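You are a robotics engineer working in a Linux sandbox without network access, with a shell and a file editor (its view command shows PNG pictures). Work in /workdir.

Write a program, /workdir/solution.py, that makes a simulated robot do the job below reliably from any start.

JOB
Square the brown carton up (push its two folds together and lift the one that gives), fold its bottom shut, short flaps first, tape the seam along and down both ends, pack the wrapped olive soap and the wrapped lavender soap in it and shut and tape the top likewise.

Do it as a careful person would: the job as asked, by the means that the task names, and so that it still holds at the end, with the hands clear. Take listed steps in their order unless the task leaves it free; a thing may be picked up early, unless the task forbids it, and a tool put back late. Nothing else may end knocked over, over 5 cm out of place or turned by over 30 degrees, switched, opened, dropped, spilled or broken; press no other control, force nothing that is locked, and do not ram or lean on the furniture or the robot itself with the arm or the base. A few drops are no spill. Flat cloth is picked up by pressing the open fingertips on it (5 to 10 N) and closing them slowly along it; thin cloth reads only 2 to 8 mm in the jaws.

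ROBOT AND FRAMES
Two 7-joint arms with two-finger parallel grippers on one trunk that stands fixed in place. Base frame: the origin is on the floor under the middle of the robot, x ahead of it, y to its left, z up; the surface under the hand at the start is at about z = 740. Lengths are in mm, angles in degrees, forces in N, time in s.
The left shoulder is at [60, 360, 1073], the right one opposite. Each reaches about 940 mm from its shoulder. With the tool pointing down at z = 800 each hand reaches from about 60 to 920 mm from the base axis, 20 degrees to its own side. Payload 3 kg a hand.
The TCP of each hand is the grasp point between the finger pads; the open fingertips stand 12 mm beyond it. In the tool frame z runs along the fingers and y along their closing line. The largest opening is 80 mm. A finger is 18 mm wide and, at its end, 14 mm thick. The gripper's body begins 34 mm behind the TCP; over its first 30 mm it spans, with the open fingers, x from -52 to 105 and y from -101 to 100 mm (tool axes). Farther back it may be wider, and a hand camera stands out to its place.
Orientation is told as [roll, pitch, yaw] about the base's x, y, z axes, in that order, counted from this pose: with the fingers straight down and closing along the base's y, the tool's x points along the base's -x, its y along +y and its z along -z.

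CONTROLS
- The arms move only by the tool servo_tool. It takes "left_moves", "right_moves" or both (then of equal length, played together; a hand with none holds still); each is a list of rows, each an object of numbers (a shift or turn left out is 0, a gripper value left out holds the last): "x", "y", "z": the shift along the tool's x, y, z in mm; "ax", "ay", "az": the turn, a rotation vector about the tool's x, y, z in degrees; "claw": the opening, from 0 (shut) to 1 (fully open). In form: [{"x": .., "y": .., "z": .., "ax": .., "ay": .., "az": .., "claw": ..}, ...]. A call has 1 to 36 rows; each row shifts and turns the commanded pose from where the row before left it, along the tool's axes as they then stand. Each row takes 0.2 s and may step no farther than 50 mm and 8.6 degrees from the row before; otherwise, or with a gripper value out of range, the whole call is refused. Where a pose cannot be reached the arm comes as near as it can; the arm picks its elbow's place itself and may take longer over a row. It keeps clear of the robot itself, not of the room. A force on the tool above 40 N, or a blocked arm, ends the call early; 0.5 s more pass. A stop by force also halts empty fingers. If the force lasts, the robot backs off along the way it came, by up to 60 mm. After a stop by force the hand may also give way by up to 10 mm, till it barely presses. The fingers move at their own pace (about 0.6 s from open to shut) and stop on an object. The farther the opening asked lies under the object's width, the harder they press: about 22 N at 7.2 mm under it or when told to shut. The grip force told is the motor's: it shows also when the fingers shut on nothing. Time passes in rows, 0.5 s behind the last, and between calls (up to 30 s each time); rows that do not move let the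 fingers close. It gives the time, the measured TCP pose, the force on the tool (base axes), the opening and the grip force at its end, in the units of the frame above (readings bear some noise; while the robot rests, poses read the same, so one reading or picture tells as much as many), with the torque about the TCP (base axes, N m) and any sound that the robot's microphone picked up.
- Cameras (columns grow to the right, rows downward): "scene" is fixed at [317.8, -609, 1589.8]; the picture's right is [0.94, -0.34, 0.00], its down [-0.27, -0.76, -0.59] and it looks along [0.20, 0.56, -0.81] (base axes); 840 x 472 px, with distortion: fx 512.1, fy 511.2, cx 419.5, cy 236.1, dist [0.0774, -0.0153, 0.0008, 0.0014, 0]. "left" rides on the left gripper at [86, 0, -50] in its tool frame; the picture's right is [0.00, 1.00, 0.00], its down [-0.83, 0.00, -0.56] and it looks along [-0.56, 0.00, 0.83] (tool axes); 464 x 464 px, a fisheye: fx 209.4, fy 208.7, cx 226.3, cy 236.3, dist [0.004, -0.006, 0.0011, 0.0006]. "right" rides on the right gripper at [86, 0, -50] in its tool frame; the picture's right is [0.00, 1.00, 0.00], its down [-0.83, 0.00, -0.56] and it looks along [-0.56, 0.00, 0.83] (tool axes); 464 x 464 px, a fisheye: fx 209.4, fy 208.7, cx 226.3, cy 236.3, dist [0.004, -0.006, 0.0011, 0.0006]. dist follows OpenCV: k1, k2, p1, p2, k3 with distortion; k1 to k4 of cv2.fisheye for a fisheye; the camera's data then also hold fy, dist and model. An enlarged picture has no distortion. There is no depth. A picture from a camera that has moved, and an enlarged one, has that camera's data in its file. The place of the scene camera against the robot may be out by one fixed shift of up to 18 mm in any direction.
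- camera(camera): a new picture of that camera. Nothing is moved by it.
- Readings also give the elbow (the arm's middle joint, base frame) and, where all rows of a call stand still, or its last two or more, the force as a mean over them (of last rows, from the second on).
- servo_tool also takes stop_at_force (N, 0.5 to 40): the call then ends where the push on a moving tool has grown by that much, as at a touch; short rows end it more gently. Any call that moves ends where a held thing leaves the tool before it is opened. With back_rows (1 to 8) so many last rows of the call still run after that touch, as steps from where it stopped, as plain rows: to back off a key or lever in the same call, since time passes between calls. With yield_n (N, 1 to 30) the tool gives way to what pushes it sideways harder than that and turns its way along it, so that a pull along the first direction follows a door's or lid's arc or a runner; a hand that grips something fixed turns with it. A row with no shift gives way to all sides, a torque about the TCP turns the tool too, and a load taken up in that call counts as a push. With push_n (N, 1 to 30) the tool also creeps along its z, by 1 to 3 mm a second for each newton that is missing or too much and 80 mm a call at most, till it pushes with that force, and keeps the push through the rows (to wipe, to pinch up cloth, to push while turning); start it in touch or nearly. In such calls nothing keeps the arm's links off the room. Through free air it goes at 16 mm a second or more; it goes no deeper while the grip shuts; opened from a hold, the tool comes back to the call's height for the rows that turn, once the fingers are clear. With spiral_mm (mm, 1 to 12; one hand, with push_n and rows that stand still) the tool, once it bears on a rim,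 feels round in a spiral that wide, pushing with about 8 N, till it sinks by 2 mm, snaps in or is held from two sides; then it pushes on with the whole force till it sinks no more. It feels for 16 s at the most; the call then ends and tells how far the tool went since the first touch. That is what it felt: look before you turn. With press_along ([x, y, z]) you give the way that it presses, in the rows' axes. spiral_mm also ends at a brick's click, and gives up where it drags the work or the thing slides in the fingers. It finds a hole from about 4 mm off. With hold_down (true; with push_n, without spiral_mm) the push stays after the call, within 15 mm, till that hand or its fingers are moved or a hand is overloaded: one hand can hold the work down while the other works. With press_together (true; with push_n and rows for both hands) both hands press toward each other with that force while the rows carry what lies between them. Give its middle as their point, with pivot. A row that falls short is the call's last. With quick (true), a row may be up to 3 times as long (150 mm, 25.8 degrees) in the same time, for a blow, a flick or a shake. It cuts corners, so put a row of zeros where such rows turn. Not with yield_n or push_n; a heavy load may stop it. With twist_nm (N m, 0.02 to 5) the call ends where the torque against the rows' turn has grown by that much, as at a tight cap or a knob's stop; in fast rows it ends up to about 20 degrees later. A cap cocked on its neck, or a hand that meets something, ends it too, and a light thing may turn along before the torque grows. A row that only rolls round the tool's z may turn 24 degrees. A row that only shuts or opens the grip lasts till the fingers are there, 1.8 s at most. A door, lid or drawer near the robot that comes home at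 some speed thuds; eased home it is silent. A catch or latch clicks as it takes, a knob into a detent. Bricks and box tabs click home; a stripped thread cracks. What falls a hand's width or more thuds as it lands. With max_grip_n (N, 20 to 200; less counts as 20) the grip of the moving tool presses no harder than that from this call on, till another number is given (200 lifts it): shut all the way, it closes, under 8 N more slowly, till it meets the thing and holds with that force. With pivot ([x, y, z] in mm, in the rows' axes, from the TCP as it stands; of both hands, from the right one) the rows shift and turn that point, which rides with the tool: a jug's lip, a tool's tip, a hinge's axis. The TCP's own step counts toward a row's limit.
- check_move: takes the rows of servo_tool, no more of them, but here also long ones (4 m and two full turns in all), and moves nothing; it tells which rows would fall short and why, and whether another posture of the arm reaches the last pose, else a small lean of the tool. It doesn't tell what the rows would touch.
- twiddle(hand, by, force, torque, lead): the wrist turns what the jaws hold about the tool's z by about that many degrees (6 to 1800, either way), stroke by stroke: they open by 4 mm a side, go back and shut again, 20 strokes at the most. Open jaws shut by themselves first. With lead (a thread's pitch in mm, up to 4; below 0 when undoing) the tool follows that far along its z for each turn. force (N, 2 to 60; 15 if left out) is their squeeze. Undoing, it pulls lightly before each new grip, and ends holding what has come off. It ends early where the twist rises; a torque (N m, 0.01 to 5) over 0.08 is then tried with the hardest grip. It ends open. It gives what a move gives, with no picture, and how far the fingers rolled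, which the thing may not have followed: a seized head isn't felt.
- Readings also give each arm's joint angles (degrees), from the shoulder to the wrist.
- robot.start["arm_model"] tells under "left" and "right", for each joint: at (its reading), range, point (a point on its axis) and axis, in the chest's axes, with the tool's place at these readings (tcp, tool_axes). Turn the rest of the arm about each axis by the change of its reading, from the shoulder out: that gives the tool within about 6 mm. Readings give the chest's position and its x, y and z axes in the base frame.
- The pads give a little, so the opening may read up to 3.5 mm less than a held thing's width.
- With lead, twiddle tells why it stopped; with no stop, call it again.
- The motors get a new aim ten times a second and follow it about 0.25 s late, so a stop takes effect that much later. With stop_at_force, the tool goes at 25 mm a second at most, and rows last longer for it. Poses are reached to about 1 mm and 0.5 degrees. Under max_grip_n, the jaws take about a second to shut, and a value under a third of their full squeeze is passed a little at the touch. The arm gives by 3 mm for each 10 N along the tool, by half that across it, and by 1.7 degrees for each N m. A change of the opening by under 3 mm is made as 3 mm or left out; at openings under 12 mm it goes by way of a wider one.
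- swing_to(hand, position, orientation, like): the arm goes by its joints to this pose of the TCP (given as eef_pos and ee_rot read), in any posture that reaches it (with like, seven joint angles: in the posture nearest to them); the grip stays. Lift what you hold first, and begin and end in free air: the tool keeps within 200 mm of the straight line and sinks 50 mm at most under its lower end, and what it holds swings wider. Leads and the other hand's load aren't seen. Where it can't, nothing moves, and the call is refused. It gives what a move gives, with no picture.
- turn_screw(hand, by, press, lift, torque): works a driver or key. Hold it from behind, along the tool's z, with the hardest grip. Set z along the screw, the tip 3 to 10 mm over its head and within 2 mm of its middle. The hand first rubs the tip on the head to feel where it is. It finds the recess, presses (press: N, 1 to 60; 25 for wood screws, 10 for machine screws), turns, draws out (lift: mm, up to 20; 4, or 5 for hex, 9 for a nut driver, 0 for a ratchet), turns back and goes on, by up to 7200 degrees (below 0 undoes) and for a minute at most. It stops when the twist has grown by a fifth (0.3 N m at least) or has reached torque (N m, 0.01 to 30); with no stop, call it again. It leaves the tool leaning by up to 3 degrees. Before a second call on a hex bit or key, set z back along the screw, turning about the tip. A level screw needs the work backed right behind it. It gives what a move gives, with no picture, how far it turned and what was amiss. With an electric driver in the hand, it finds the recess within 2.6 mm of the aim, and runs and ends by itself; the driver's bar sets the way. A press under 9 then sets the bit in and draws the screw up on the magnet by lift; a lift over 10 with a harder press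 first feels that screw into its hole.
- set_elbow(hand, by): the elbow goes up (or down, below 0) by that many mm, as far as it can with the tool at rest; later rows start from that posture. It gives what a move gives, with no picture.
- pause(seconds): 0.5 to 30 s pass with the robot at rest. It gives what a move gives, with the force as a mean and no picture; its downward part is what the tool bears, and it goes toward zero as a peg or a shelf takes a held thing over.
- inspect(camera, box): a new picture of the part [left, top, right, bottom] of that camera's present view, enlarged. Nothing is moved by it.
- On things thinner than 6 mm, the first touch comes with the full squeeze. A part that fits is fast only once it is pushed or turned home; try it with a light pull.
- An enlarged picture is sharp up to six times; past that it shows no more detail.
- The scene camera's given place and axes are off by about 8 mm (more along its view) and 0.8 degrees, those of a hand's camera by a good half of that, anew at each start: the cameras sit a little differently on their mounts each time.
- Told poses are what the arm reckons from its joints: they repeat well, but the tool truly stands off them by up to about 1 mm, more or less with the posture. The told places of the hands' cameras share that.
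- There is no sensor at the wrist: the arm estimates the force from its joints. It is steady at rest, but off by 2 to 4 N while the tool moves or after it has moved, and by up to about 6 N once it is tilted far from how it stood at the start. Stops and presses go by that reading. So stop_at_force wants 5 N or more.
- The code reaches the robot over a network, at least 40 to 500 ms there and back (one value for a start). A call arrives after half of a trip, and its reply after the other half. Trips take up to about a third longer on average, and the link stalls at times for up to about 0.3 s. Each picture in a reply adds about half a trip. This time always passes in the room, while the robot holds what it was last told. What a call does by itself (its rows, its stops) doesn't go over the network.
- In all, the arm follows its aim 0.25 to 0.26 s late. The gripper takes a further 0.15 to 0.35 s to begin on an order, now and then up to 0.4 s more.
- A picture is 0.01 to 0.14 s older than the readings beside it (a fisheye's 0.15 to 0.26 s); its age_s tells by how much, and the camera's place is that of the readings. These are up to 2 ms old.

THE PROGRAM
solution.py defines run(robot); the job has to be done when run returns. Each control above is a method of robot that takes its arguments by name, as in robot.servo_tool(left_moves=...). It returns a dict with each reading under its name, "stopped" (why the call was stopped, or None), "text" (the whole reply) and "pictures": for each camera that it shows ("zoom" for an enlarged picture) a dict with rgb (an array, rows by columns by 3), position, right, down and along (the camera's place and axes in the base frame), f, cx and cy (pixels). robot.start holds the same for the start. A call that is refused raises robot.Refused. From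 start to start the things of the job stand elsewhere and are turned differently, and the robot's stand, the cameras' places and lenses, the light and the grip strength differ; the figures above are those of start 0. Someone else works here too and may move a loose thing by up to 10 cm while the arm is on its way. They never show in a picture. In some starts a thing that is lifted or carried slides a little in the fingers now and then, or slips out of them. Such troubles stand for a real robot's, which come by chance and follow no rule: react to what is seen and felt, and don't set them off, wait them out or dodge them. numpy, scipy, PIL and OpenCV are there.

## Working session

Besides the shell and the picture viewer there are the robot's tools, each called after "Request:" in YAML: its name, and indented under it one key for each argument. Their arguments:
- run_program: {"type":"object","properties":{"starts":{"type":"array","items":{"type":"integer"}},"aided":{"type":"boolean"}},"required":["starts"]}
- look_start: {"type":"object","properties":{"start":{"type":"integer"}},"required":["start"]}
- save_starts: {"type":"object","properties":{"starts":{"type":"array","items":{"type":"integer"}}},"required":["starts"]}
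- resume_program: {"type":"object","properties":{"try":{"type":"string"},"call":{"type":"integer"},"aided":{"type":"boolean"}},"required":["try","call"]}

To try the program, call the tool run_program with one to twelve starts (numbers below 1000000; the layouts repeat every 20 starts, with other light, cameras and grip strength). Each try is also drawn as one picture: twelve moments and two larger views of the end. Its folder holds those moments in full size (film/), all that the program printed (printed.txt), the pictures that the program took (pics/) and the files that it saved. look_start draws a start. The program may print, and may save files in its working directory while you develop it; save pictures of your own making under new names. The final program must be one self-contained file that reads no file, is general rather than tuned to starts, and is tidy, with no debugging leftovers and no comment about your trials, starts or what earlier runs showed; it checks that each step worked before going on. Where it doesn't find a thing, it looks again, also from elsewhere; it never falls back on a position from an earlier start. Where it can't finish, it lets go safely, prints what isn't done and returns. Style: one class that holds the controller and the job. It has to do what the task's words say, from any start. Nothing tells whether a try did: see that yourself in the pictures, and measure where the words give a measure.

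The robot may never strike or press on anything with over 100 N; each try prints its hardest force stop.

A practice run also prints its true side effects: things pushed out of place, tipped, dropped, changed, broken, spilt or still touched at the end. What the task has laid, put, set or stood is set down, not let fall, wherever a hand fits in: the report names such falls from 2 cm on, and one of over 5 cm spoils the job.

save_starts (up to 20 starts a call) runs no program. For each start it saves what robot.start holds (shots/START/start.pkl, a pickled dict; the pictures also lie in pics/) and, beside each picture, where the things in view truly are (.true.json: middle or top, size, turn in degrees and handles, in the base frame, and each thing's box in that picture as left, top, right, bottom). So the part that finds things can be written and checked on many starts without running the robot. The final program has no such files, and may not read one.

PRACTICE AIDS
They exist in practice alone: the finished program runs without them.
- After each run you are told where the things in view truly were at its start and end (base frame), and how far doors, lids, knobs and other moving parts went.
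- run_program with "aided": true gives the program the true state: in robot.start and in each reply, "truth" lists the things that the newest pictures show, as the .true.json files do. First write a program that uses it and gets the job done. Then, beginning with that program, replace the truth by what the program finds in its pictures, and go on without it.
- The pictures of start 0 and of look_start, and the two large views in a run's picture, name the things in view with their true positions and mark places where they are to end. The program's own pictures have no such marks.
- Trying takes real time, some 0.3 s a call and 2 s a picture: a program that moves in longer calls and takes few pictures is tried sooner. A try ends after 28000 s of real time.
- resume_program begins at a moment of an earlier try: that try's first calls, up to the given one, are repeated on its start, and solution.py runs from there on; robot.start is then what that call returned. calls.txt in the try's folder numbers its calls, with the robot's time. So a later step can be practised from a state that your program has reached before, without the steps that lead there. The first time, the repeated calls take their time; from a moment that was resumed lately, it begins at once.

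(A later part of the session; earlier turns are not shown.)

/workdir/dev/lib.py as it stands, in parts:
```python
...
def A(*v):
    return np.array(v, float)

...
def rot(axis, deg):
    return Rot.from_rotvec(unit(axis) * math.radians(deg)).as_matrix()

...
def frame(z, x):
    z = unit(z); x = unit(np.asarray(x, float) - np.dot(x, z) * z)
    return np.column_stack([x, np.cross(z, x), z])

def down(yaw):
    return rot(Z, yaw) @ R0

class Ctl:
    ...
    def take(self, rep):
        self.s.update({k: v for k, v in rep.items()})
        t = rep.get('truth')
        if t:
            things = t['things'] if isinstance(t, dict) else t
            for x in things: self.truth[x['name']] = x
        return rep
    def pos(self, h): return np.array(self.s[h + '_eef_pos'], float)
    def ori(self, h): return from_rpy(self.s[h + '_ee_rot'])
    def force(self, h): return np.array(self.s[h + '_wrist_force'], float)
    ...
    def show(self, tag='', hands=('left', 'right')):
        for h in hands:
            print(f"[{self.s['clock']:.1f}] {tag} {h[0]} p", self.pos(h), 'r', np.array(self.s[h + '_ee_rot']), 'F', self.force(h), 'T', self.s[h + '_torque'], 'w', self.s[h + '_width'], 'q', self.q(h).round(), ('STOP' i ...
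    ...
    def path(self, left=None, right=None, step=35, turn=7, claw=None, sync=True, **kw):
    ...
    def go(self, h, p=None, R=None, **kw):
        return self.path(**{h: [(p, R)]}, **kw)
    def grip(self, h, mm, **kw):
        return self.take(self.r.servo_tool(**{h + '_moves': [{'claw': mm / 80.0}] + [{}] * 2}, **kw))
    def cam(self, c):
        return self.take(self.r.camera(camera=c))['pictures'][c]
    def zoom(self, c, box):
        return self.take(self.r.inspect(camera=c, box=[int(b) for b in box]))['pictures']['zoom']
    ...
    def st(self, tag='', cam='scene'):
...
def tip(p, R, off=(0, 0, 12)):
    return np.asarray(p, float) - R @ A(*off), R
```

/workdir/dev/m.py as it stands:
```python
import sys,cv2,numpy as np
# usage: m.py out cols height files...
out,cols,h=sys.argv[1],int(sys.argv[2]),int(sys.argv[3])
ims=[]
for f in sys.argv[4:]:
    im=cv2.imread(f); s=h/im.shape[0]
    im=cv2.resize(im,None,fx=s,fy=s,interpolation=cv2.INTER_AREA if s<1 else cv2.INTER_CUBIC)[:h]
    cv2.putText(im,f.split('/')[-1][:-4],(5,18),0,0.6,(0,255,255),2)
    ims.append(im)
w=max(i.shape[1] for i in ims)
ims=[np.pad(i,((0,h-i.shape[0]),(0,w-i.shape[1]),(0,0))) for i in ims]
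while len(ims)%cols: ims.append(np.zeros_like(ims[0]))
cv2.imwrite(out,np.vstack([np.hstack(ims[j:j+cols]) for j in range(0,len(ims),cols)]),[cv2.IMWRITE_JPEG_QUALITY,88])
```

Request:
resume_program:
  try: "007_start3"
  call: 15
  aided: true

```text
start 3: the program ran to its end; ended at 34 s after 14 calls; force stops 0; side effects: parcel is still touched; parcel back is still touched; parcel left is still touched; picture: runs/008_start3/film.png
truly, at the start (base frame, mm): brown carton middle [635.0, -75.0, 742.0], turned -90.0 degrees; wrapped olive soap middle [596.0, 251.0, 760.0], turned 125.0 degrees; brown carton inside top [590.0, -75.0, 818.0], turned -90.0 degrees; wrapped lavender soap middle [749.0, 149.0, 760.0], turned -112.0 degrees; brown carton back bottom flap middle [546.0, -225.0, 751.0], turned to 0.0 degrees (shut 90.0, open 0.0); brown carton back wall middle [635.0, -225.0, 751.0], turned to 178.0 degrees (shut 90.0, open 0.0); brown carton right bottom flap middle [550.0, -260.0, 744.0], turned to -0.0 degrees (shut 90.0, open 0.0); brown carton right wall middle [635.0, -260.0, 744.0], turned to 2.0 degrees (shut 90.0, open 0.0); brown carton front bottom flap middle [546.0, -75.0, 742.0], turned to 0.0 degrees (shut 90.0, open 0.0); brown carton back top flap middle [724.0, -225.0, 751.0], turned to 0.0 degrees (shut 90.0, open 0.0); brown carton left bottom flap middle [550.0, -40.0, 748.0], turned to 0.0 degrees (shut 90.0, open 0.0); brown carton left wall middle [635.0, -40.0, 748.0], turned to 2.0 degrees (shut 90.0, open 0.0); brown carton right top flap middle [720.0, -260.0, 744.0], turned to -0.0 degrees (shut 90.0, open 0.0); brown carton front top flap middle [724.0, -75.0, 742.0], turned to 0.0 degrees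 (shut 90.0, open 0.0); brown carton left top flap middle [720.0, -40.0, 748.0], turned to 0.0 degrees (shut 90.0, open 0.0); red tape gun middle [689.0, -486.0, 769.0], turned 10.0 degrees
truly, at the end (base frame, mm): brown carton middle [637.0, -75.0, 742.0], turned -91.0 degrees; wrapped olive soap middle [596.0, 251.0, 760.0], turned 125.0 degrees; brown carton inside top [593.0, -75.0, 818.0], turned -91.0 degrees; wrapped lavender soap middle [749.0, 149.0, 760.0], turned -112.0 degrees; brown carton left wall middle [638.0, -38.0, 761.0], turned to 11.7 degrees (shut 90.0, open 0.0); brown carton right wall middle [636.0, -259.0, 757.0], turned to 11.7 degrees (shut 90.0, open 0.0); brown carton back wall middle [636.0, -222.0, 776.0], turned to 168.3 degrees (shut 90.0, open 0.0); brown carton left bottom flap middle [553.0, -38.0, 761.0], turned to 0.0 degrees (shut 90.0, open 0.0); brown carton right top flap middle [721.0, -260.0, 757.0], turned to -0.0 degrees (shut 90.0, open 0.0); brown carton left top flap middle [723.0, -39.0, 761.0], turned to 0.0 degrees (shut 90.0, open 0.0); brown carton right bottom flap middle [551.0, -258.0, 757.0], turned to -0.0 degrees (shut 90.0, open 0.0); brown carton back top flap middle [725.0, -223.0, 776.0], turned to 0.0 degrees (shut 90.0, open 0.0); brown carton back bottom flap middle [547.0, -221.0, 776.0], turned to 0.0 degrees (shut 90.0, open 0.0); brown carton front bottom flap middle [548.0, -74.0, 742.0], turned to 0.0 degrees (shut 90.0, open 0.0); brown carton front top flap middle [726.0, -76.0, 742.0], turned to 0.1 degrees (shut 90.0, open 0.0); red tape gun middle [689.0, -486.0, 769.0], turned 10.0 degrees
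truly, parts that move: brown carton back bottom flap turns from 90 (shut) to 0 (open) degrees: 0 at the start, 0 to 0 on the way, 0 at the end; brown carton back wall turns from 90 (shut) to 0 (open) degrees: 178 at the start, 168.3 to 178 on the way, 168.3 at the end; brown carton right bottom flap turns from 90 (shut) to 0 (open) degrees: -0 at the start, -0 to -0 on the way, -0 at the end; brown carton right wall turns from 90 (shut) to 0 (open) degrees: 2 at the start, 2 to 11.7 on the way, 11.7 at the end; brown carton front bottom flap turns from 90 (shut) to 0 (open) degrees: 0 at the start, 0 to 0 on the way, 0 at the end; brown carton back top flap turns from 90 (shut) to 0 (open) degrees: 0 at the start, 0 to 0 on the way, 0 at the end; brown carton left bottom flap turns from 90 (shut) to 0 (open) degrees: 0 at the start, 0 to 0 on the way, 0 at the end; brown carton left wall turns from 90 (shut) to 0 (open) degrees: 2 at the start, 2 to 11.7 on the way, 11.7 at the end
0 [637.1  45.8 752.7] [ 634.4 -342.2  757.4] [-3.6 30.4  5.3] [  0.9 -29.6  -0.1]
[21] k 0: C [637.0, -74.0, 742.0] yaw -91.0 tilt 0 in [592.0, -74.0, 819.0] walls R2 B178 L2 | bottom l0 r-0 f0 b0 | top l0 r-0 f0 b0 | F [-3.6 30.4  5.3] [  0.9 -29.6  -0.1]
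1 [637.2  45.7 752.6] [ 634.5 -342.1  760. ] [-3.3 30.3  5.3] [  0.7 -29.7   0. ]
[23] k 1: C [637.0, -74.0, 742.0] yaw -91.0 tilt 0 in [592.0, -74.0, 818.0] walls R3 B177 L3 | bottom l0 r-0 f0 b0 | top l0 r-0 f0 b0 | F [-3.3 30.3  5.3] [  0.7 -29.7   0. ]
2 [637.2  45.6 752.6] [ 634.5 -342.1  762.4] [-3.2 30.3  5.5] [  0.8 -28.    0.3]
[24] k 2: C [637.0, -74.0, 742.0] yaw -91.0 tilt 0 in [592.0, -74.0, 818.0] walls R4 B176 L4 | bottom l0 r-0 f0 b0 | top l0 r-0 f0 b0 | F [-3.2 30.3  5.5] [  0.8 -28.    0.3]
3 [637.2  45.6 752.6] [ 634.8 -341.8  763.5] [-3.  30.   5.1] [  0.4 -28.7   0. ]
[26] k 3: C [637.0, -74.0, 742.0] yaw -91.0 tilt 0 in [593.0, -74.0, 818.0] walls R5 B175 L5 | bottom l0 r-0 f0 b0 | top l0 r-0 f0 b0 | F [-3.  30.   5.1] [  0.4 -28.7   0. ]
4 [637.3  45.5 752.6] [ 635.2 -341.3  770.4] [-3.1 30.   5.6] [ -0.7 -28.1   0.7]
[29] k 4: C [637.0, -74.0, 742.0] yaw -90.0 tilt 0 in [593.0, -74.0, 818.0] walls R7 B173 L7 | bottom l0 r-0 f0 b0 | top l0 r-0 f0 b0 | F [-3.1 30.   5.6] [ -0.7 -28.1   0.7]
5 [637.3  45.4 752.6] [ 635.3 -340.5  775.7] [-2.2 29.2  4.8] [  0.3 -26.5   0.7]
[31] k 5: C [637.0, -75.0, 742.0] yaw -90.0 tilt 0 in [593.0, -74.0, 818.0] walls R9 B171 L9 | bottom l0 r-0 f0 b0 | top l0 r-0 f0 b0 | F [-2.2 29.2  4.8] [  0.3 -26.5   0.7]
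6 [637.3  44.6 752.9] [ 635.  -340.2  781.5] [-2.1 28.1  5.1] [ -0.6 -24.7   2.6]
[33] k 6: C [637.0, -75.0, 742.0] yaw -91.0 tilt 0 in [593.0, -75.0, 818.0] walls R12 B168 L12 | bottom l0 r-0 f0 b0 | top l0 r-0 f0 b0 | F [-2.1 28.1  5.1] [ -0.6 -24.7   2.6]
```

```bash
cd /workdir && cat > dev/e1.py <<'EOF'
def run(robot):
    c = Ctl(robot)
    C = A(635, -75, 740); e = A(0, -1, 0); n = A(1, 0, 0)
    arc = lambda th: 150 * (e * math.cos(math.radians(th)) + Z * math.sin(math.radians(th)))
    th = 11.7
    for t2 in (20, 30, 42, 55, 68, 80):
        f = c.force('right') @ e
        ex = np.clip((f - 9) / 2.0 * 0.7, -2, 4)
        p = c.pos('right')
        r = c.path(right=[(p + arc(th + (t2 - th) * k / 4) - arc(th) + e * ex * k / 4, None) for k in (1, 2, 3, 4)], left=[(c.pos('left') - e * ex * k / 4, None) for k in (1, 2, 3, 4)], step=3)
        print(t2, c.pos('left'), c.pos('right'))
        T = c.st(f'th {t2}', 'left'); th = t2
        if r['stopped']: break
    c.cam('scene')
    c.go('right', c.pos('right') + e * 100 + Z * 20, step=5)
    c.st('released', 'right')
    robot.pause(seconds=10)
    c.st('10 s', 'right')
EOF
cat dev/lib.py dev/e1.py > solution.py; tail -2 runs/008_start3/calls.txt
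```

```text
28 33.3 s servo_tool
29 33.7 s camera
```

Request:
resume_program:
  try: "008_start3"
  call: 29
  aided: true

```text
start 3: the program ran to its end; ended at 73 s after 17 calls; force stops 0; side effects: none; picture: runs/009_start3/film.png
truly, at the start (base frame, mm): brown carton middle [635.0, -75.0, 742.0], turned -90.0 degrees; wrapped olive soap middle [596.0, 251.0, 760.0], turned 125.0 degrees; brown carton inside top [590.0, -75.0, 818.0], turned -90.0 degrees; wrapped lavender soap middle [749.0, 149.0, 760.0], turned -112.0 degrees; brown carton back bottom flap middle [546.0, -225.0, 751.0], turned to 0.0 degrees (shut 90.0, open 0.0); brown carton back wall middle [635.0, -225.0, 751.0], turned to 178.0 degrees (shut 90.0, open 0.0); brown carton right bottom flap middle [550.0, -260.0, 744.0], turned to -0.0 degrees (shut 90.0, open 0.0); brown carton right wall middle [635.0, -260.0, 744.0], turned to 2.0 degrees (shut 90.0, open 0.0); brown carton front bottom flap middle [546.0, -75.0, 742.0], turned to 0.0 degrees (shut 90.0, open 0.0); brown carton back top flap middle [724.0, -225.0, 751.0], turned to 0.0 degrees (shut 90.0, open 0.0); brown carton left bottom flap middle [550.0, -40.0, 748.0], turned to 0.0 degrees (shut 90.0, open 0.0); brown carton left wall middle [635.0, -40.0, 748.0], turned to 2.0 degrees (shut 90.0, open 0.0); brown carton right top flap middle [720.0, -260.0, 744.0], turned to -0.0 degrees (shut 90.0, open 0.0); brown carton front top flap middle [724.0, -75.0, 742.0], turned to 0.0 degrees (shut 90.0, open 0.0); brown carton left top flap middle [720.0, -40.0, 748.0], turned to 0.0 degrees (shut 90.0, open 0.0); red tape gun middle [689.0, -486.0, 769.0], turned 10.0 degrees
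truly, at the end (base frame, mm): brown carton middle [635.0, -103.0, 742.0], turned -90.0 degrees; wrapped olive soap middle [596.0, 251.0, 760.0], turned 125.0 degrees; wrapped lavender soap middle [749.0, 149.0, 760.0], turned -112.0 degrees; brown carton left wall middle [635.0, -44.0, 799.0], turned to 45.5 degrees (shut 90.0, open 0.0); brown carton back wall middle [635.0, -208.0, 853.0], turned to 134.5 degrees (shut 90.0, open 0.0); brown carton left bottom flap middle [550.0, -44.0, 799.0], turned to 0.0 degrees (shut 90.0, open 0.0); brown carton left top flap middle [720.0, -45.0, 799.0], turned to 0.0 degrees (shut 90.0, open 0.0); brown carton right wall middle [634.0, -267.0, 796.0], turned to 45.5 degrees (shut 90.0, open 0.0); brown carton back top flap middle [723.0, -208.0, 853.0], turned to 0.0 degrees (shut 90.0, open 0.0); brown carton back bottom flap middle [546.0, -208.0, 853.0], turned to 0.0 degrees (shut 90.0, open 0.0); brown carton right top flap middle [719.0, -267.0, 796.0], turned to -0.0 degrees (shut 90.0, open 0.0); brown carton right bottom flap middle [549.0, -267.0, 796.0], turned to -0.0 degrees (shut 90.0, open 0.0); brown carton front bottom flap middle [546.0, -103.0, 742.0], turned to 0.2 degrees (shut 90.0, open 0.0); brown carton front top flap middle [724.0, -103.0, 742.0], turned to 0.1 degrees (shut 90.0, open 0.0); red tape gun middle [689.0, -486.0, 769.0], turned 10.0 degrees; leaflet middle [994.0, -150.0, 873.0], turned -90.0 degrees
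truly, parts that move: brown carton back bottom flap turns from 90 (shut) to 0 (open) degrees: 0 at the start, 0 to 0 on the way, 0 at the end; brown carton back wall turns from 90 (shut) to 0 (open) degrees: 178 at the start, 75.7 to 178 on the way, 134.5 at the end; brown carton right bottom flap turns from 90 (shut) to 0 (open) degrees: -0 at the start, -0 to -0 on the way, -0 at the end; brown carton right wall turns from 90 (shut) to 0 (open) degrees: 2 at the start, 2 to 104.3 on the way, 45.5 at the end; brown carton front bottom flap turns from 90 (shut) to 0 (open) degrees: 0 at the start, 0 to 0.2 on the way, 0.2 at the end; brown carton back top flap turns from 90 (shut) to 0 (open) degrees: 0 at the start, 0 to 0 on the way, 0 at the end; brown carton left bottom flap turns from 90 (shut) to 0 (open) degrees: 0 at the start, 0 to 0 on the way, 0 at the end; brown carton left wall turns from 90 (shut) to 0 (open) degrees: 2 at the start, 2 to 104.3 on the way, 45.5 at the end
20 [637.   44.6 752.8] [ 635.3 -335.   802.6]
[36] th 20: C [637.0, -76.0, 742.0] yaw -90.0 tilt 0 in [593.0, -75.0, 818.0] walls R20 B160 L20 | bottom l0 r-0 f0 b0 | top l0 r-0 f0 b0 | F [ 0.2 19.   4.4] [  0.8 -17.5   2.7]
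30 [636.6  44.4 752.9] [ 635.7 -324.1  827. ]
[40] th 30: C [637.0, -76.0, 742.0] yaw -90.0 tilt 0 in [592.0, -76.0, 818.0] walls R30 B150 L30 | bottom l0 r-0 f0 b0 | top l0 r-0 f0 b0 | F [-0.6 14.9  3.8] [  0.1 -12.3   3.4]
42 [636.3  44.4 752.8] [ 635.7 -306.1  853.4]
[44] th 42: C [637.0, -77.0, 742.0] yaw -90.0 tilt 0 in [592.0, -77.0, 819.0] walls R43 B137 L43 | bottom l0 r-0 f0 b0 | top l0 r-0 f0 b0 | F [ 0.  12.4  2.9] [  1.1 -11.2   5.3]
55 [636.3  44.6 752.9] [ 635.6 -281.   876.4]
[48] th 55: C [637.0, -77.0, 742.0] yaw -90.0 tilt 0 in [592.0, -78.0, 819.0] walls R56 B124 L56 | bottom l0 r-0 f0 b0 | top l0 r-0 f0 b0 | F [-1.4 11.9  3. ] [ 0.4 -9.7  5.6]
68 [638.5  50.2 756.4] [ 635.6 -255.5  891.8]
[51] th 68: C [638.0, -81.0, 742.0] yaw -91.0 tilt 0 in [593.0, -80.0, 818.0] walls R69 B111 L69 | bottom l0 r-0 f0 b0 | top l0 r-0 f0 b0 | F [-3.1 24.6 10.7] [  0.5 -17.4   4.2]
80 [635.3  45.  753. ] [ 634.9 -221.3  898.9]
[55] th 80: C [636.0, -136.0, 742.0] yaw -90.0 tilt 0 in None walls R104 B76 L104 | bottom l0 r-0 f0 b0 | top l0 r-0 f0 b0 | F [-0.7  7.2  4.7] [-0.6 -4.7  0.6]
[61] released: C [635.0, -103.0, 742.0] yaw -90.0 tilt 0 in None walls R46 B134 L46 | bottom l0 r-0 f0 b0 | top l0 r-0 f0 b0 | F [0.  0.8 3.1] [-0.1  2.5 -0.8]
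[61] 10 s: C [635.0, -103.0, 742.0] yaw -90.0 tilt 0 in None walls R46 B134 L46 | bottom l0 r-0 f0 b0 | top l0 r-0 f0 b0 | F [0.  0.8 3.1] [-0.1  2.5 -0.8]
```

```bash
cd /workdir && P=runs/009_start3/pics && ls $P/*.png | tr '\n' ' ' && F=($P/*left.png) && S=($P/*scene.png) && R=($P/*right.png) && python3 dev/m.py tmp/a.jpg 3 400 ${F[@]: -3} ${S[@]: -1} ${R[@]: -1} runs/009_start3/film/$(ls runs/009_start3/film | tail -3 | head -1)
```

```text
runs/009_start3/pics/037_left.png runs/009_start3/pics/040_left.png runs/009_start3/pics/042_left.png runs/009_start3/pics/045_left.png runs/009_start3/pics/047_left.png runs/009_start3/pics/050_left.png runs/009_start3/pics/052_left.png runs/009_start3/pics/053_scene.png runs/009_start3/pics/056_right.png runs/009_start3/pics/059_right.png 
```

View /workdir/tmp/a.jpg

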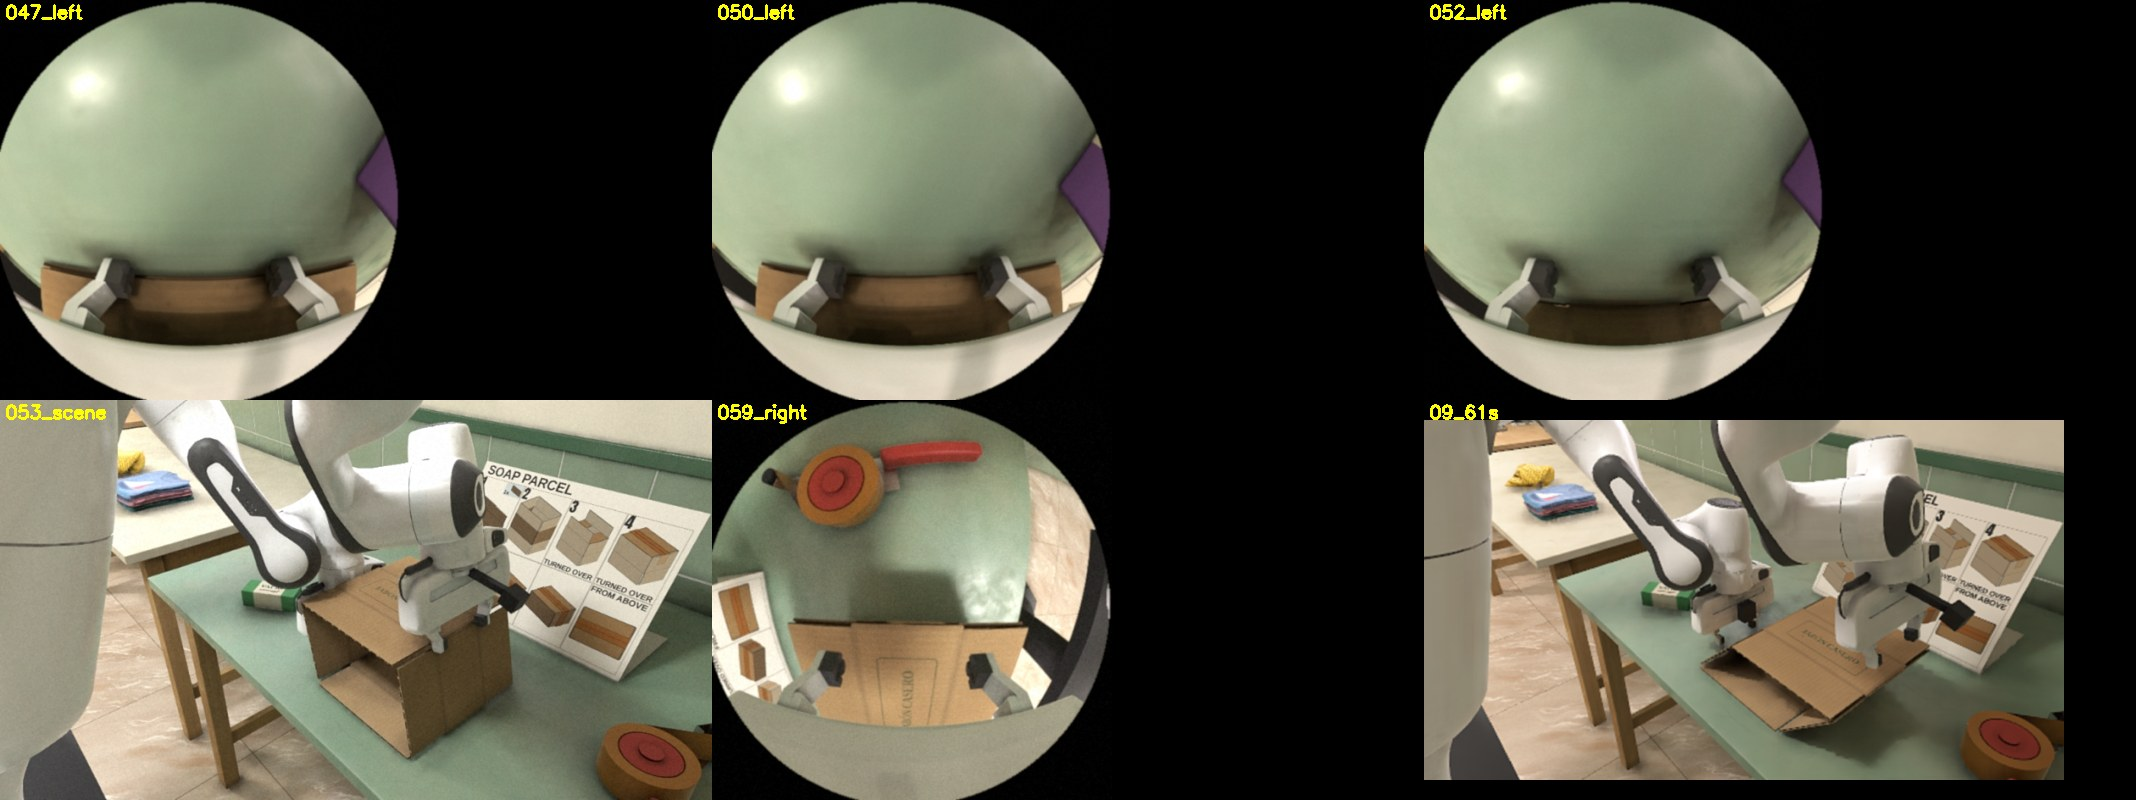

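```bash
cd /workdir && cat > dev/e1.py <<'EOF'
def run(robot):
    c = Ctl(robot)
    C = A(635, -103, 740); e = A(0, -1, 0); n = A(1, 0, 0)
    arc = lambda th: 150 * (e * math.cos(math.radians(th)) + Z * math.sin(math.radians(th)))
    RR = frame(-Z - e * math.tan(math.radians(30)), -n)
    K = C + e * 110 + Z * 6
    off = (0, -15, -5.3)
    c.grip('right', 30)
    c.path(left=[(c.pos('left') + e * 27, None)], right=[tip(K + arc(45.5) + e * 40 + Z * 50, RR, off)])
    c.path(right=[tip(K + arc(45.5) + e * 15 + Z * 2, RR, off), tip(K + arc(45.5) + Z * 1, RR, off)], step=6)
    c.st('hook', 'right')
    c.path(right=[tip(K + arc(t) - Z * 1.5 - e * 2, RR, off) for t in range(48, 70, 4)], step=5)
    c.st('68', 'right')
    # shift along with the left hand's back as the block
    c.path(right=[tip(K + arc(t) - Z * 2.5 - e * 2 + e * (t - 68) * 1.6, RR, off) for t in range(72, 101, 4)], step=5)
    T = c.st('100', 'right'); c.show()
    th = T['brown carton right wall']['now']
    c.go('right', c.pos('right') - Z * 3, step=1)
    c.go('left', c.pos('left') - e * 100 + Z * 200, step=10)
    T = c.st('left away', 'right')
    for t2 in (115, 130, 145):
        p = c.pos('right')
        c.path(right=[(p + arc(th + (t2 - th) * k / 4) - arc(th), None) for k in (1, 2, 3, 4)], step=5); th = t2
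        T = c.st(f'{t2}', 'right')
    p = c.pos('right')
    c.path(right=[(p + arc(t) - arc(th) + Z * (th - t) * 0.4 + e * (th - t) * 0.3, None) for t in range(140, 60, -5)], step=6)
    c.st('released', 'right')
    robot.pause(seconds=20)
    c.st('20 s', 'right'); c.cam('scene')
EOF
cat dev/lib.py dev/e1.py > solution.py; tail -2 runs/009_start3/calls.txt
```

```text
45 72.6 s pause
46 72.9 s camera
```

Request:
resume_program:
  try: "009_start3"
  call: 46
  aided: true

```text
start 3: the program ran to its end; ended at 140 s after 23 calls; force stops 3, the hardest at 44 N; side effects: none; picture: runs/010_start3/film.png
truly, at the start (base frame, mm): brown carton middle [635.0, -75.0, 742.0], turned -90.0 degrees; wrapped olive soap middle [596.0, 251.0, 760.0], turned 125.0 degrees; brown carton inside top [590.0, -75.0, 818.0], turned -90.0 degrees; wrapped lavender soap middle [749.0, 149.0, 760.0], turned -112.0 degrees; brown carton back bottom flap middle [546.0, -225.0, 751.0], turned to 0.0 degrees (shut 90.0, open 0.0); brown carton back wall middle [635.0, -225.0, 751.0], turned to 178.0 degrees (shut 90.0, open 0.0); brown carton right bottom flap middle [550.0, -260.0, 744.0], turned to -0.0 degrees (shut 90.0, open 0.0); brown carton right wall middle [635.0, -260.0, 744.0], turned to 2.0 degrees (shut 90.0, open 0.0); brown carton front bottom flap middle [546.0, -75.0, 742.0], turned to 0.0 degrees (shut 90.0, open 0.0); brown carton back top flap middle [724.0, -225.0, 751.0], turned to 0.0 degrees (shut 90.0, open 0.0); brown carton left bottom flap middle [550.0, -40.0, 748.0], turned to 0.0 degrees (shut 90.0, open 0.0); brown carton left wall middle [635.0, -40.0, 748.0], turned to 2.0 degrees (shut 90.0, open 0.0); brown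 carton right top flap middle [720.0, -260.0, 744.0], turned to -0.0 degrees (shut 90.0, open 0.0); brown carton front top flap middle [724.0, -75.0, 742.0], turned to 0.0 degrees (shut 90.0, open 0.0); brown carton left top flap middle [720.0, -40.0, 748.0], turned to 0.0 degrees (shut 90.0, open 0.0); red tape gun middle [689.0, -486.0, 769.0], turned 10.0 degrees
truly, at the end (base frame, mm): brown carton middle [639.0, -125.0, 742.0], turned -90.0 degrees; wrapped olive soap middle [596.0, 251.0, 760.0], turned 125.0 degrees; brown carton inside top [595.0, -125.0, 818.0], turned -90.0 degrees; wrapped lavender soap middle [749.0, 149.0, 760.0], turned -112.0 degrees; brown carton right wall middle [640.0, -240.0, 819.0], turned to 87.6 degrees (shut 90.0, open 0.0); brown carton right bottom flap middle [555.0, -240.0, 818.0], turned to -0.0 degrees (shut 90.0, open 0.0); brown carton right top flap middle [725.0, -239.0, 818.0], turned to -0.0 degrees (shut 90.0, open 0.0); brown carton left wall middle [639.0, -16.0, 819.0], turned to 87.6 degrees (shut 90.0, open 0.0); brown carton left bottom flap middle [554.0, -16.0, 819.0], turned to 0.0 degrees (shut 90.0, open 0.0); brown carton left top flap middle [724.0, -16.0, 819.0], turned to 0.0 degrees (shut 90.0, open 0.0); red tape gun middle [689.0, -486.0, 769.0], turned 10.0 degrees; brown carton back wall middle [639.0, -131.0, 895.0], turned to 92.4 degrees (shut 90.0, open 0.0); brown carton back bottom flap middle [550.0, -131.0, 895.0], turned to 0.0 degrees (shut 90.0, open 0.0); brown carton back top flap middle [728.0, -130.0, 895.0], turned to 0.0 degrees (shut 90.0, open 0.0); brown carton front bottom flap middle [550.0, -125.0, 742.0], turned to 0.2 degrees (shut 90.0, open 0.0); brown carton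 front top flap middle [728.0, -125.0, 742.0], turned to 0.1 degrees (shut 90.0, open 0.0)
truly, parts that move: brown carton back bottom flap turns from 90 (shut) to 0 (open) degrees: 0 at the start, 0 to 0 on the way, 0 at the end; brown carton back wall turns from 90 (shut) to 0 (open) degrees: 178 at the start, 45 to 178 on the way, 92.4 at the end; brown carton right bottom flap turns from 90 (shut) to 0 (open) degrees: -0 at the start, -0 to -0 on the way, -0 at the end; brown carton right wall turns from 90 (shut) to 0 (open) degrees: 2 at the start, 2 to 135 on the way, 87.6 at the end; brown carton front bottom flap turns from 90 (shut) to 0 (open) degrees: 0 at the start, 0 to 0.2 on the way, 0.2 at the end; brown carton back top flap turns from 90 (shut) to 0 (open) degrees: 0 at the start, 0 to 0 on the way, 0 at the end; brown carton left bottom flap turns from 90 (shut) to 0 (open) degrees: 0 at the start, 0 to 0 on the way, 0 at the end; brown carton left wall turns from 90 (shut) to 0 (open) degrees: 2 at the start, 2 to 135 on the way, 87.6 at the end
   stopped: stopped in row 11 (left hand): the force on the tool passed its limit at 40 N (the reading
[82] hook: C [635.0, -96.0, 742.0] yaw -90.0 tilt 0 in [591.0, -96.0, 818.0] walls R46 B134 L46 | bottom l0 r-0 f0 b0 | top l0 r-0 f0 b0 | F [-0.8  0.4  1. ] [ 0.6 -4.1  2.4]
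[86] 68: C [637.0, -98.0, 742.0] yaw -91.0 tilt 0 in [592.0, -98.0, 818.0] walls R67 B113 L67 | bottom l0 r-0 f0 b0 | top l0 r-0 f0 b0 | F [-2.7 17.   8.9] [  0.4 -13.4   3.1]
   stopped: stopped in row 10 (left hand): the force on the tool passed its limit at 40 N (the reading
[90] 100: C [635.0, -148.0, 742.0] yaw -90.0 tilt 0 in None walls R102 B78 L102 | bottom l0 r-0 f0 b0 | top l0 r-0 f0 b0 | F [-0.3 -0.4  0.3] [-0.7 -2.2  0.2]
[89.5]  l p [634.6  27.7 753.6] r [  0.   -7.3 -89.8] F [-0.3 -0.4  0.3] T [0.1, 0.07, 0.04] w 80.0 q [ 14.  48.  15. 101.  -9.  30. -57.] 
[89.5]  r p [ 634.9 -226.8  896.7] r [30.5  0.   0.1] F [-0.7 -2.2  0.2] T [0.24, 0.01, -0.13] w 30.1 q [ -2.  22.  10. 119.  41.  43. -24.] 
[97] left away: C [635.0, -148.0, 742.0] yaw -90.0 tilt 0 in None walls R103 B77 L103 | bottom l0 r-0 f0 b0 | top l0 r-0 f0 b0 | F [-0.3 -0.3  0.8] [ 0.6 -0.3  5.1]
[100] 115: C [635.0, -148.0, 742.0] yaw -90.0 tilt 0 in None walls R117 B63 L117 | bottom l0 r-0 f0 b0 | top l0 r-0 f0 b0 | F [-0.5 -0.6  0.7] [ 0.7 -0.5  3.7]
[103] 130: C [636.0, -143.0, 742.0] yaw -90.0 tilt 0 in [591.0, -143.0, 818.0] walls R132 B48 L132 | bottom l0 r-0 f0 b0 | top l0 r-0 f0 b0 | F [ 0.  -1.   0.6] [-0.3 -3.5  0.9]
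   stopped: stopped in row 8 (right hand): the force on the tool passed its limit at 44 N (the reading
[106] 145: C [640.0, -130.0, 742.0] yaw -89.0 tilt 0 in [595.0, -131.0, 818.0] walls R135 B45 L135 | bottom l0 r-0 f0 b0 | top l0 r-0 f0 b0 | F [-0.3  0.2  0.3] [-1.2 -0.4  4.6]
[118] released: C [639.0, -125.0, 742.0] yaw -90.0 tilt 0 in [595.0, -125.0, 818.0] walls R88 B92 L88 | bottom l0 r-0 f0 b0 | top l0 r-0 f0 b0 | F [-0.1  0.7  1.2] [ 0.6 -0.6  2.4]
[118] 20 s: C [639.0, -125.0, 742.0] yaw -90.0 tilt 0 in [595.0, -125.0, 818.0] walls R88 B92 L88 | bottom l0 r-0 f0 b0 | top l0 r-0 f0 b0 | F [-0.1  0.7  1.2] [ 0.6 -0.6  2.4]
```

```bash
cd /workdir
cat > dev/e1.py <<'EOF'
def gun_state(c, tag, cam='right'):
    c.truth = {}; c.cam(cam); g = c.truth.get('red tape gun')
    if g:
        R = c.ori('right'); p = c.pos('right')
        print(tag, 'centre', R.T @ (g['centre'] - p), 'handle', R.T @ (g['handles'][0] - p), {k: v for k, v in g.items() if k in ('yaw', 'tilt')}, 'F', c.force('right'), 'T', c.s['right_torque'], 'w', c.s['right_width'], c.s['right_grip_force'])

def run(robot):
    c = Ctl(robot)
    u = rot(Z, 10) @ X; v = rot(Z, 10) @ Y
    g = A(689, -486, 769) - u * 50 - v * 17
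    R = down(10)
    c.grip('right', 50)
    c.path(right=[(g + Z * 120, R), (g + Z * 2, R)], step=20); c.show('at', ['right'])
    c.grip('right', 0); gun_state(c, 'gripped')
    c.go('right', g + Z * 40, step=5); gun_state(c, 'lifted')
    c.take(robot.pause(seconds=5)); gun_state(c, 'lifted 5s')
    c.go('right', g + Z * 270, step=20); gun_state(c, 'high')
    RU = frame(X, Z)
    c.go('right', A(635, -230, 1020), RU, step=20, turn=5); c.show('upright', ['right']); gun_state(c, 'upright')
    c.cam('scene'); c.cam('left')
EOF
cat dev/lib.py dev/e1.py > solution.py
```

```text
(no output)
```

Request:
run_program:
  starts: [3]
  aided: true

```text
start 3: the program ran to its end; ended at 33 s after 14 calls; force stops 0; side effects: parcel gun is still touched; picture: runs/011_start3/film.png
truly, at the start (base frame, mm): brown carton middle [635.0, -75.0, 742.0], turned -90.0 degrees; wrapped olive soap middle [596.0, 251.0, 760.0], turned 125.0 degrees; brown carton inside top [590.0, -75.0, 818.0], turned -90.0 degrees; wrapped lavender soap middle [749.0, 149.0, 760.0], turned -112.0 degrees; brown carton back bottom flap middle [546.0, -225.0, 751.0], turned to 0.0 degrees (shut 90.0, open 0.0); brown carton back wall middle [635.0, -225.0, 751.0], turned to 178.0 degrees (shut 90.0, open 0.0); brown carton right bottom flap middle [550.0, -260.0, 744.0], turned to -0.0 degrees (shut 90.0, open 0.0); brown carton right wall middle [635.0, -260.0, 744.0], turned to 2.0 degrees (shut 90.0, open 0.0); brown carton front bottom flap middle [546.0, -75.0, 742.0], turned to 0.0 degrees (shut 90.0, open 0.0); brown carton back top flap middle [724.0, -225.0, 751.0], turned to 0.0 degrees (shut 90.0, open 0.0); brown carton left bottom flap middle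 [550.0, -40.0, 748.0], turned to 0.0 degrees (shut 90.0, open 0.0); brown carton left wall middle [635.0, -40.0, 748.0], turned to 2.0 degrees (shut 90.0, open 0.0); brown carton right top flap middle [720.0, -260.0, 744.0], turned to -0.0 degrees (shut 90.0, open 0.0); brown carton front top flap middle [724.0, -75.0, 742.0], turned to 0.0 degrees (shut 90.0, open 0.0); brown carton left top flap middle [720.0, -40.0, 748.0], turned to 0.0 degrees (shut 90.0, open 0.0); red tape gun middle [689.0, -486.0, 769.0], turned 10.0 degrees
truly, at the end (base frame, mm): brown carton middle [635.0, -75.0, 742.0], turned -90.0 degrees; wrapped olive soap middle [596.0, 251.0, 760.0], turned 125.0 degrees; brown carton inside top [590.0, -75.0, 818.0], turned -90.0 degrees; wrapped lavender soap middle [749.0, 149.0, 760.0], turned -112.0 degrees; red tape gun middle [638.0, -246.0, 971.0], turned 19.0 degrees; brown carton back wall middle [635.0, -225.0, 751.0], turned to 178.0 degrees (shut 90.0, open 0.0); brown carton right wall middle [635.0, -260.0, 744.0], turned to 2.0 degrees (shut 90.0, open 0.0); brown carton back top flap middle [724.0, -225.0, 751.0], turned to 0.0 degrees (shut 90.0, open 0.0); brown carton back bottom flap middle [546.0, -225.0, 751.0], turned to 0.0 degrees (shut 90.0, open 0.0); brown carton right top flap middle [720.0, -260.0, 744.0], turned to -0.0 degrees (shut 90.0, open 0.0); brown carton right bottom flap middle [550.0, -260.0, 744.0], turned to -0.0 degrees (shut 90.0, open 0.0); brown carton front top flap middle [724.0, -75.0, 742.0], turned to 0.0 degrees (shut 90.0, open 0.0); brown carton front bottom flap middle [546.0, -75.0, 742.0], turned to 0.0 degrees (shut 90.0, open 0.0); brown carton left wall middle [635.0, -40.0, 748.0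], turned to 2.0 degrees (shut 90.0, open 0.0); brown carton left top flap middle [720.0, -40.0, 748.0], turned to 0.0 degrees (shut 90.0, open 0.0); brown carton left bottom flap middle [550.0, -40.0, 748.0], turned to 0.0 degrees (shut 90.0, open 0.0)
truly, parts that move: brown carton back bottom flap turns from 90 (shut) to 0 (open) degrees: 0 at the start, 0 to 0 on the way, 0 at the end; brown carton back wall turns from 90 (shut) to 0 (open) degrees: 178 at the start, 178 to 178 on the way, 178 at the end; brown carton right bottom flap turns from 90 (shut) to 0 (open) degrees: -0 at the start, -0 to -0 on the way, -0 at the end; brown carton right wall turns from 90 (shut) to 0 (open) degrees: 2 at the start, 2 to 2 on the way, 2 at the end; brown carton front bottom flap turns from 90 (shut) to 0 (open) degrees: 0 at the start, 0 to 0 on the way, 0 at the end; brown carton back top flap turns from 90 (shut) to 0 (open) degrees: 0 at the start, 0 to 0 on the way, 0 at the end; brown carton left bottom flap turns from 90 (shut) to 0 (open) degrees: 0 at the start, 0 to 0 on the way, 0 at the end; brown carton left wall turns from 90 (shut) to 0 (open) degrees: 2 at the start, 2 to 2 on the way, 2 at the end
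[7.3] at r p [ 643.  -511.3  771.6] r [-0.2 -0.2  9.9] F [ 0.4  0.9 -1. ] T [-0.04, 0.03, -0.07] w 49.9 q [ -9.  37.  -6. 114.   7.  29. -29.] 
gripped centre [-50.1  17.9   2.6] handle [43.3  0.8  2.4] {'yaw': 10.0, 'tilt': 0} F [ 1.7  0.9 -1.2] T [-0.03, 0.25, -0.07] w 21.9 27.6
lifted centre [-49.8  17.4   2.4] handle [43.5  0.2  2.4] {'yaw': 10.0, 'tilt': 0} F [ 1.9 -0.1 -4.6] T [-0.01, 0.45, -0.09] w 21.9 28.3
lifted 5s centre [-50.5  17.8   2.7] handle [42.8  0.6  1.5] {'yaw': 10.0, 'tilt': 0} F [ 1.8 -0.1 -4.5] T [0.0, 0.55, -0.09] w 21.9 27.9
high centre [-50.6  18.    2.6] handle [43.7  0.9  1.4] {'yaw': 10.0, 'tilt': 0} F [ 0.8 -0.8 -5.3] T [0.08, 0.28, -0.08] w 21.9 28.5
[30.9] upright r p [ 635.3 -229.9 1020.3] r [-99.6  89.6  80.3] F [-1.5 -4.3 -3.2] T [0.35, 0.03, 0.31] w 21.9 q [  14.    4.    3.  142. -160.   58.  -11.] 
upright centre [-49.2  16.4   2.7] handle [43.7 -0.2  1.8] {'yaw': 38.0, 'tilt': 91} F [-1.5 -4.3 -3.2] T [0.35, 0.03, 0.31] w 21.9 28.5
```

```bash
cd /workdir && python3 - <<'EOF'
s=open('dev/lib.py').read()
s=s.replace("""        t = rep.get('truth')
""","""        for ln in rep.get('text', '').split('\\n'):
            if ln and not ln.startswith(('clock', 'left_', 'right_', 'chest', 'left joints', 'right joints', 'stopped')): print('   >>', ln[:200])
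        t = rep.get('truth')
""")
s+='''
def proj(p, P):
    d = np.asarray(P, float) - p['position']
    v = np.array([d @ p['right'], d @ p['down'], d @ p['along']])
    if p.get('model') == 'fisheye':
        u, _ = cv2.fisheye.projectPoints(v.reshape(1, 1, 3), np.zeros(3), np.zeros(3), np.array([[p['f'], 0, p['cx']], [0, p['fy'], p['cy']], [0, 0, 1.0]]), np.array(p['dist'], float))
    else:
        u, _ = cv2.projectPoints(v.reshape(1, 1, 3), np.zeros(3), np.zeros(3), np.array([[p['f'], 0, p['cx']], [0, p.get('fy', p['f']), p['cy']], [0, 0, 1.0]]), np.array(p.get('dist', [0, 0, 0, 0, 0]), float))
    return u.ravel()

def scene_zoom(c, P, half=70):
    u = proj(c.r.start['pictures']['scene'] if 'scene' in c.r.start['pictures'] else c.scene, P)
    return c.zoom('scene', [max(0, u[0] - half * 1.77), max(0, u[1] - half), min(840, u[0] + half * 1.77), min(472, u[1] + half)])

def gun_state(c, tag, cam='right'):
    c.truth = {}; c.cam(cam); g = c.truth.get('red tape gun')
    if g:
        R = c.ori('right'); p = c.pos('right')
        print(tag, 'centre', R.T @ (g['centre'] - p), 'handle', R.T @ (g['handles'][0] - p), 'F', c.force('right'), 'T', c.s['right_torque'], 'w', c.s['right_width'], [k for k in c.truth if 'tape' in k and 'gun' not in k])
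'''
open('dev/lib.py','w').write(s)
EOF
cat > dev/e1.py <<'EOF'
def run(robot):
    c = Ctl(robot); c.scene = c.cam('scene')
    ROL = (-191.3, -33.3, 5)
    def G(p, a): return tip(p, rot(X, a) @ frame(X, Z), ROL)   # a>0: handle leans back (-y)
    RL = frame(-Z - Y * 0.3, Y)
    c.path(left=[tip(A(635, 10, 800), RL)], right=[G(A(635, -310, 790), 10)])
    c.go('left', *tip(A(635, 10, 741), RL), step=4); c.show('hold')
    r = c.go('right', *G(A(635, -310, 750), 10), step=3, stop_at_force=5); c.show('touch', ['right'])
    z = (c.pos('right') + c.ori('right') @ A(*ROL))[2]; print('roller z', z)
    c.go('right', *G(A(635, -310, z - 3), 10), step=2); gun_state(c, 'pressed'); scene_zoom(c, A(635, -280, 760), 50)
    for y in (-300, -280, -250, -200):
        c.go('right', *G(A(635, y, z - 3), 10), step=5, sync=False); c.show(str(y), ['right'])
    gun_state(c, 'rolled'); scene_zoom(c, A(635, -260, 760), 50)
    for a in (30, 45, 55, 65):
        c.go('right', *G(A(635, -200, z - 2), a), step=8, turn=3, sync=False); c.show(f'a {a}', ['right']); scene_zoom(c, A(635, -240, 760), 50)
    c.go('right', *G(A(635, -180, z + 40), 65), step=5, sync=False); c.show(f'up', ['right']);  scene_zoom(c, A(635, -240, 760), 50)
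    c.go('right', *G(A(635, -180, z + 100), 10), step=8, sync=False); c.show(f'up', ['right']);  scene_zoom(c, A(635, -240, 790), 70)
    gun_state(c, 'end')
EOF
cat dev/lib.py dev/e1.py > solution.py
```

```text
(no output)
```

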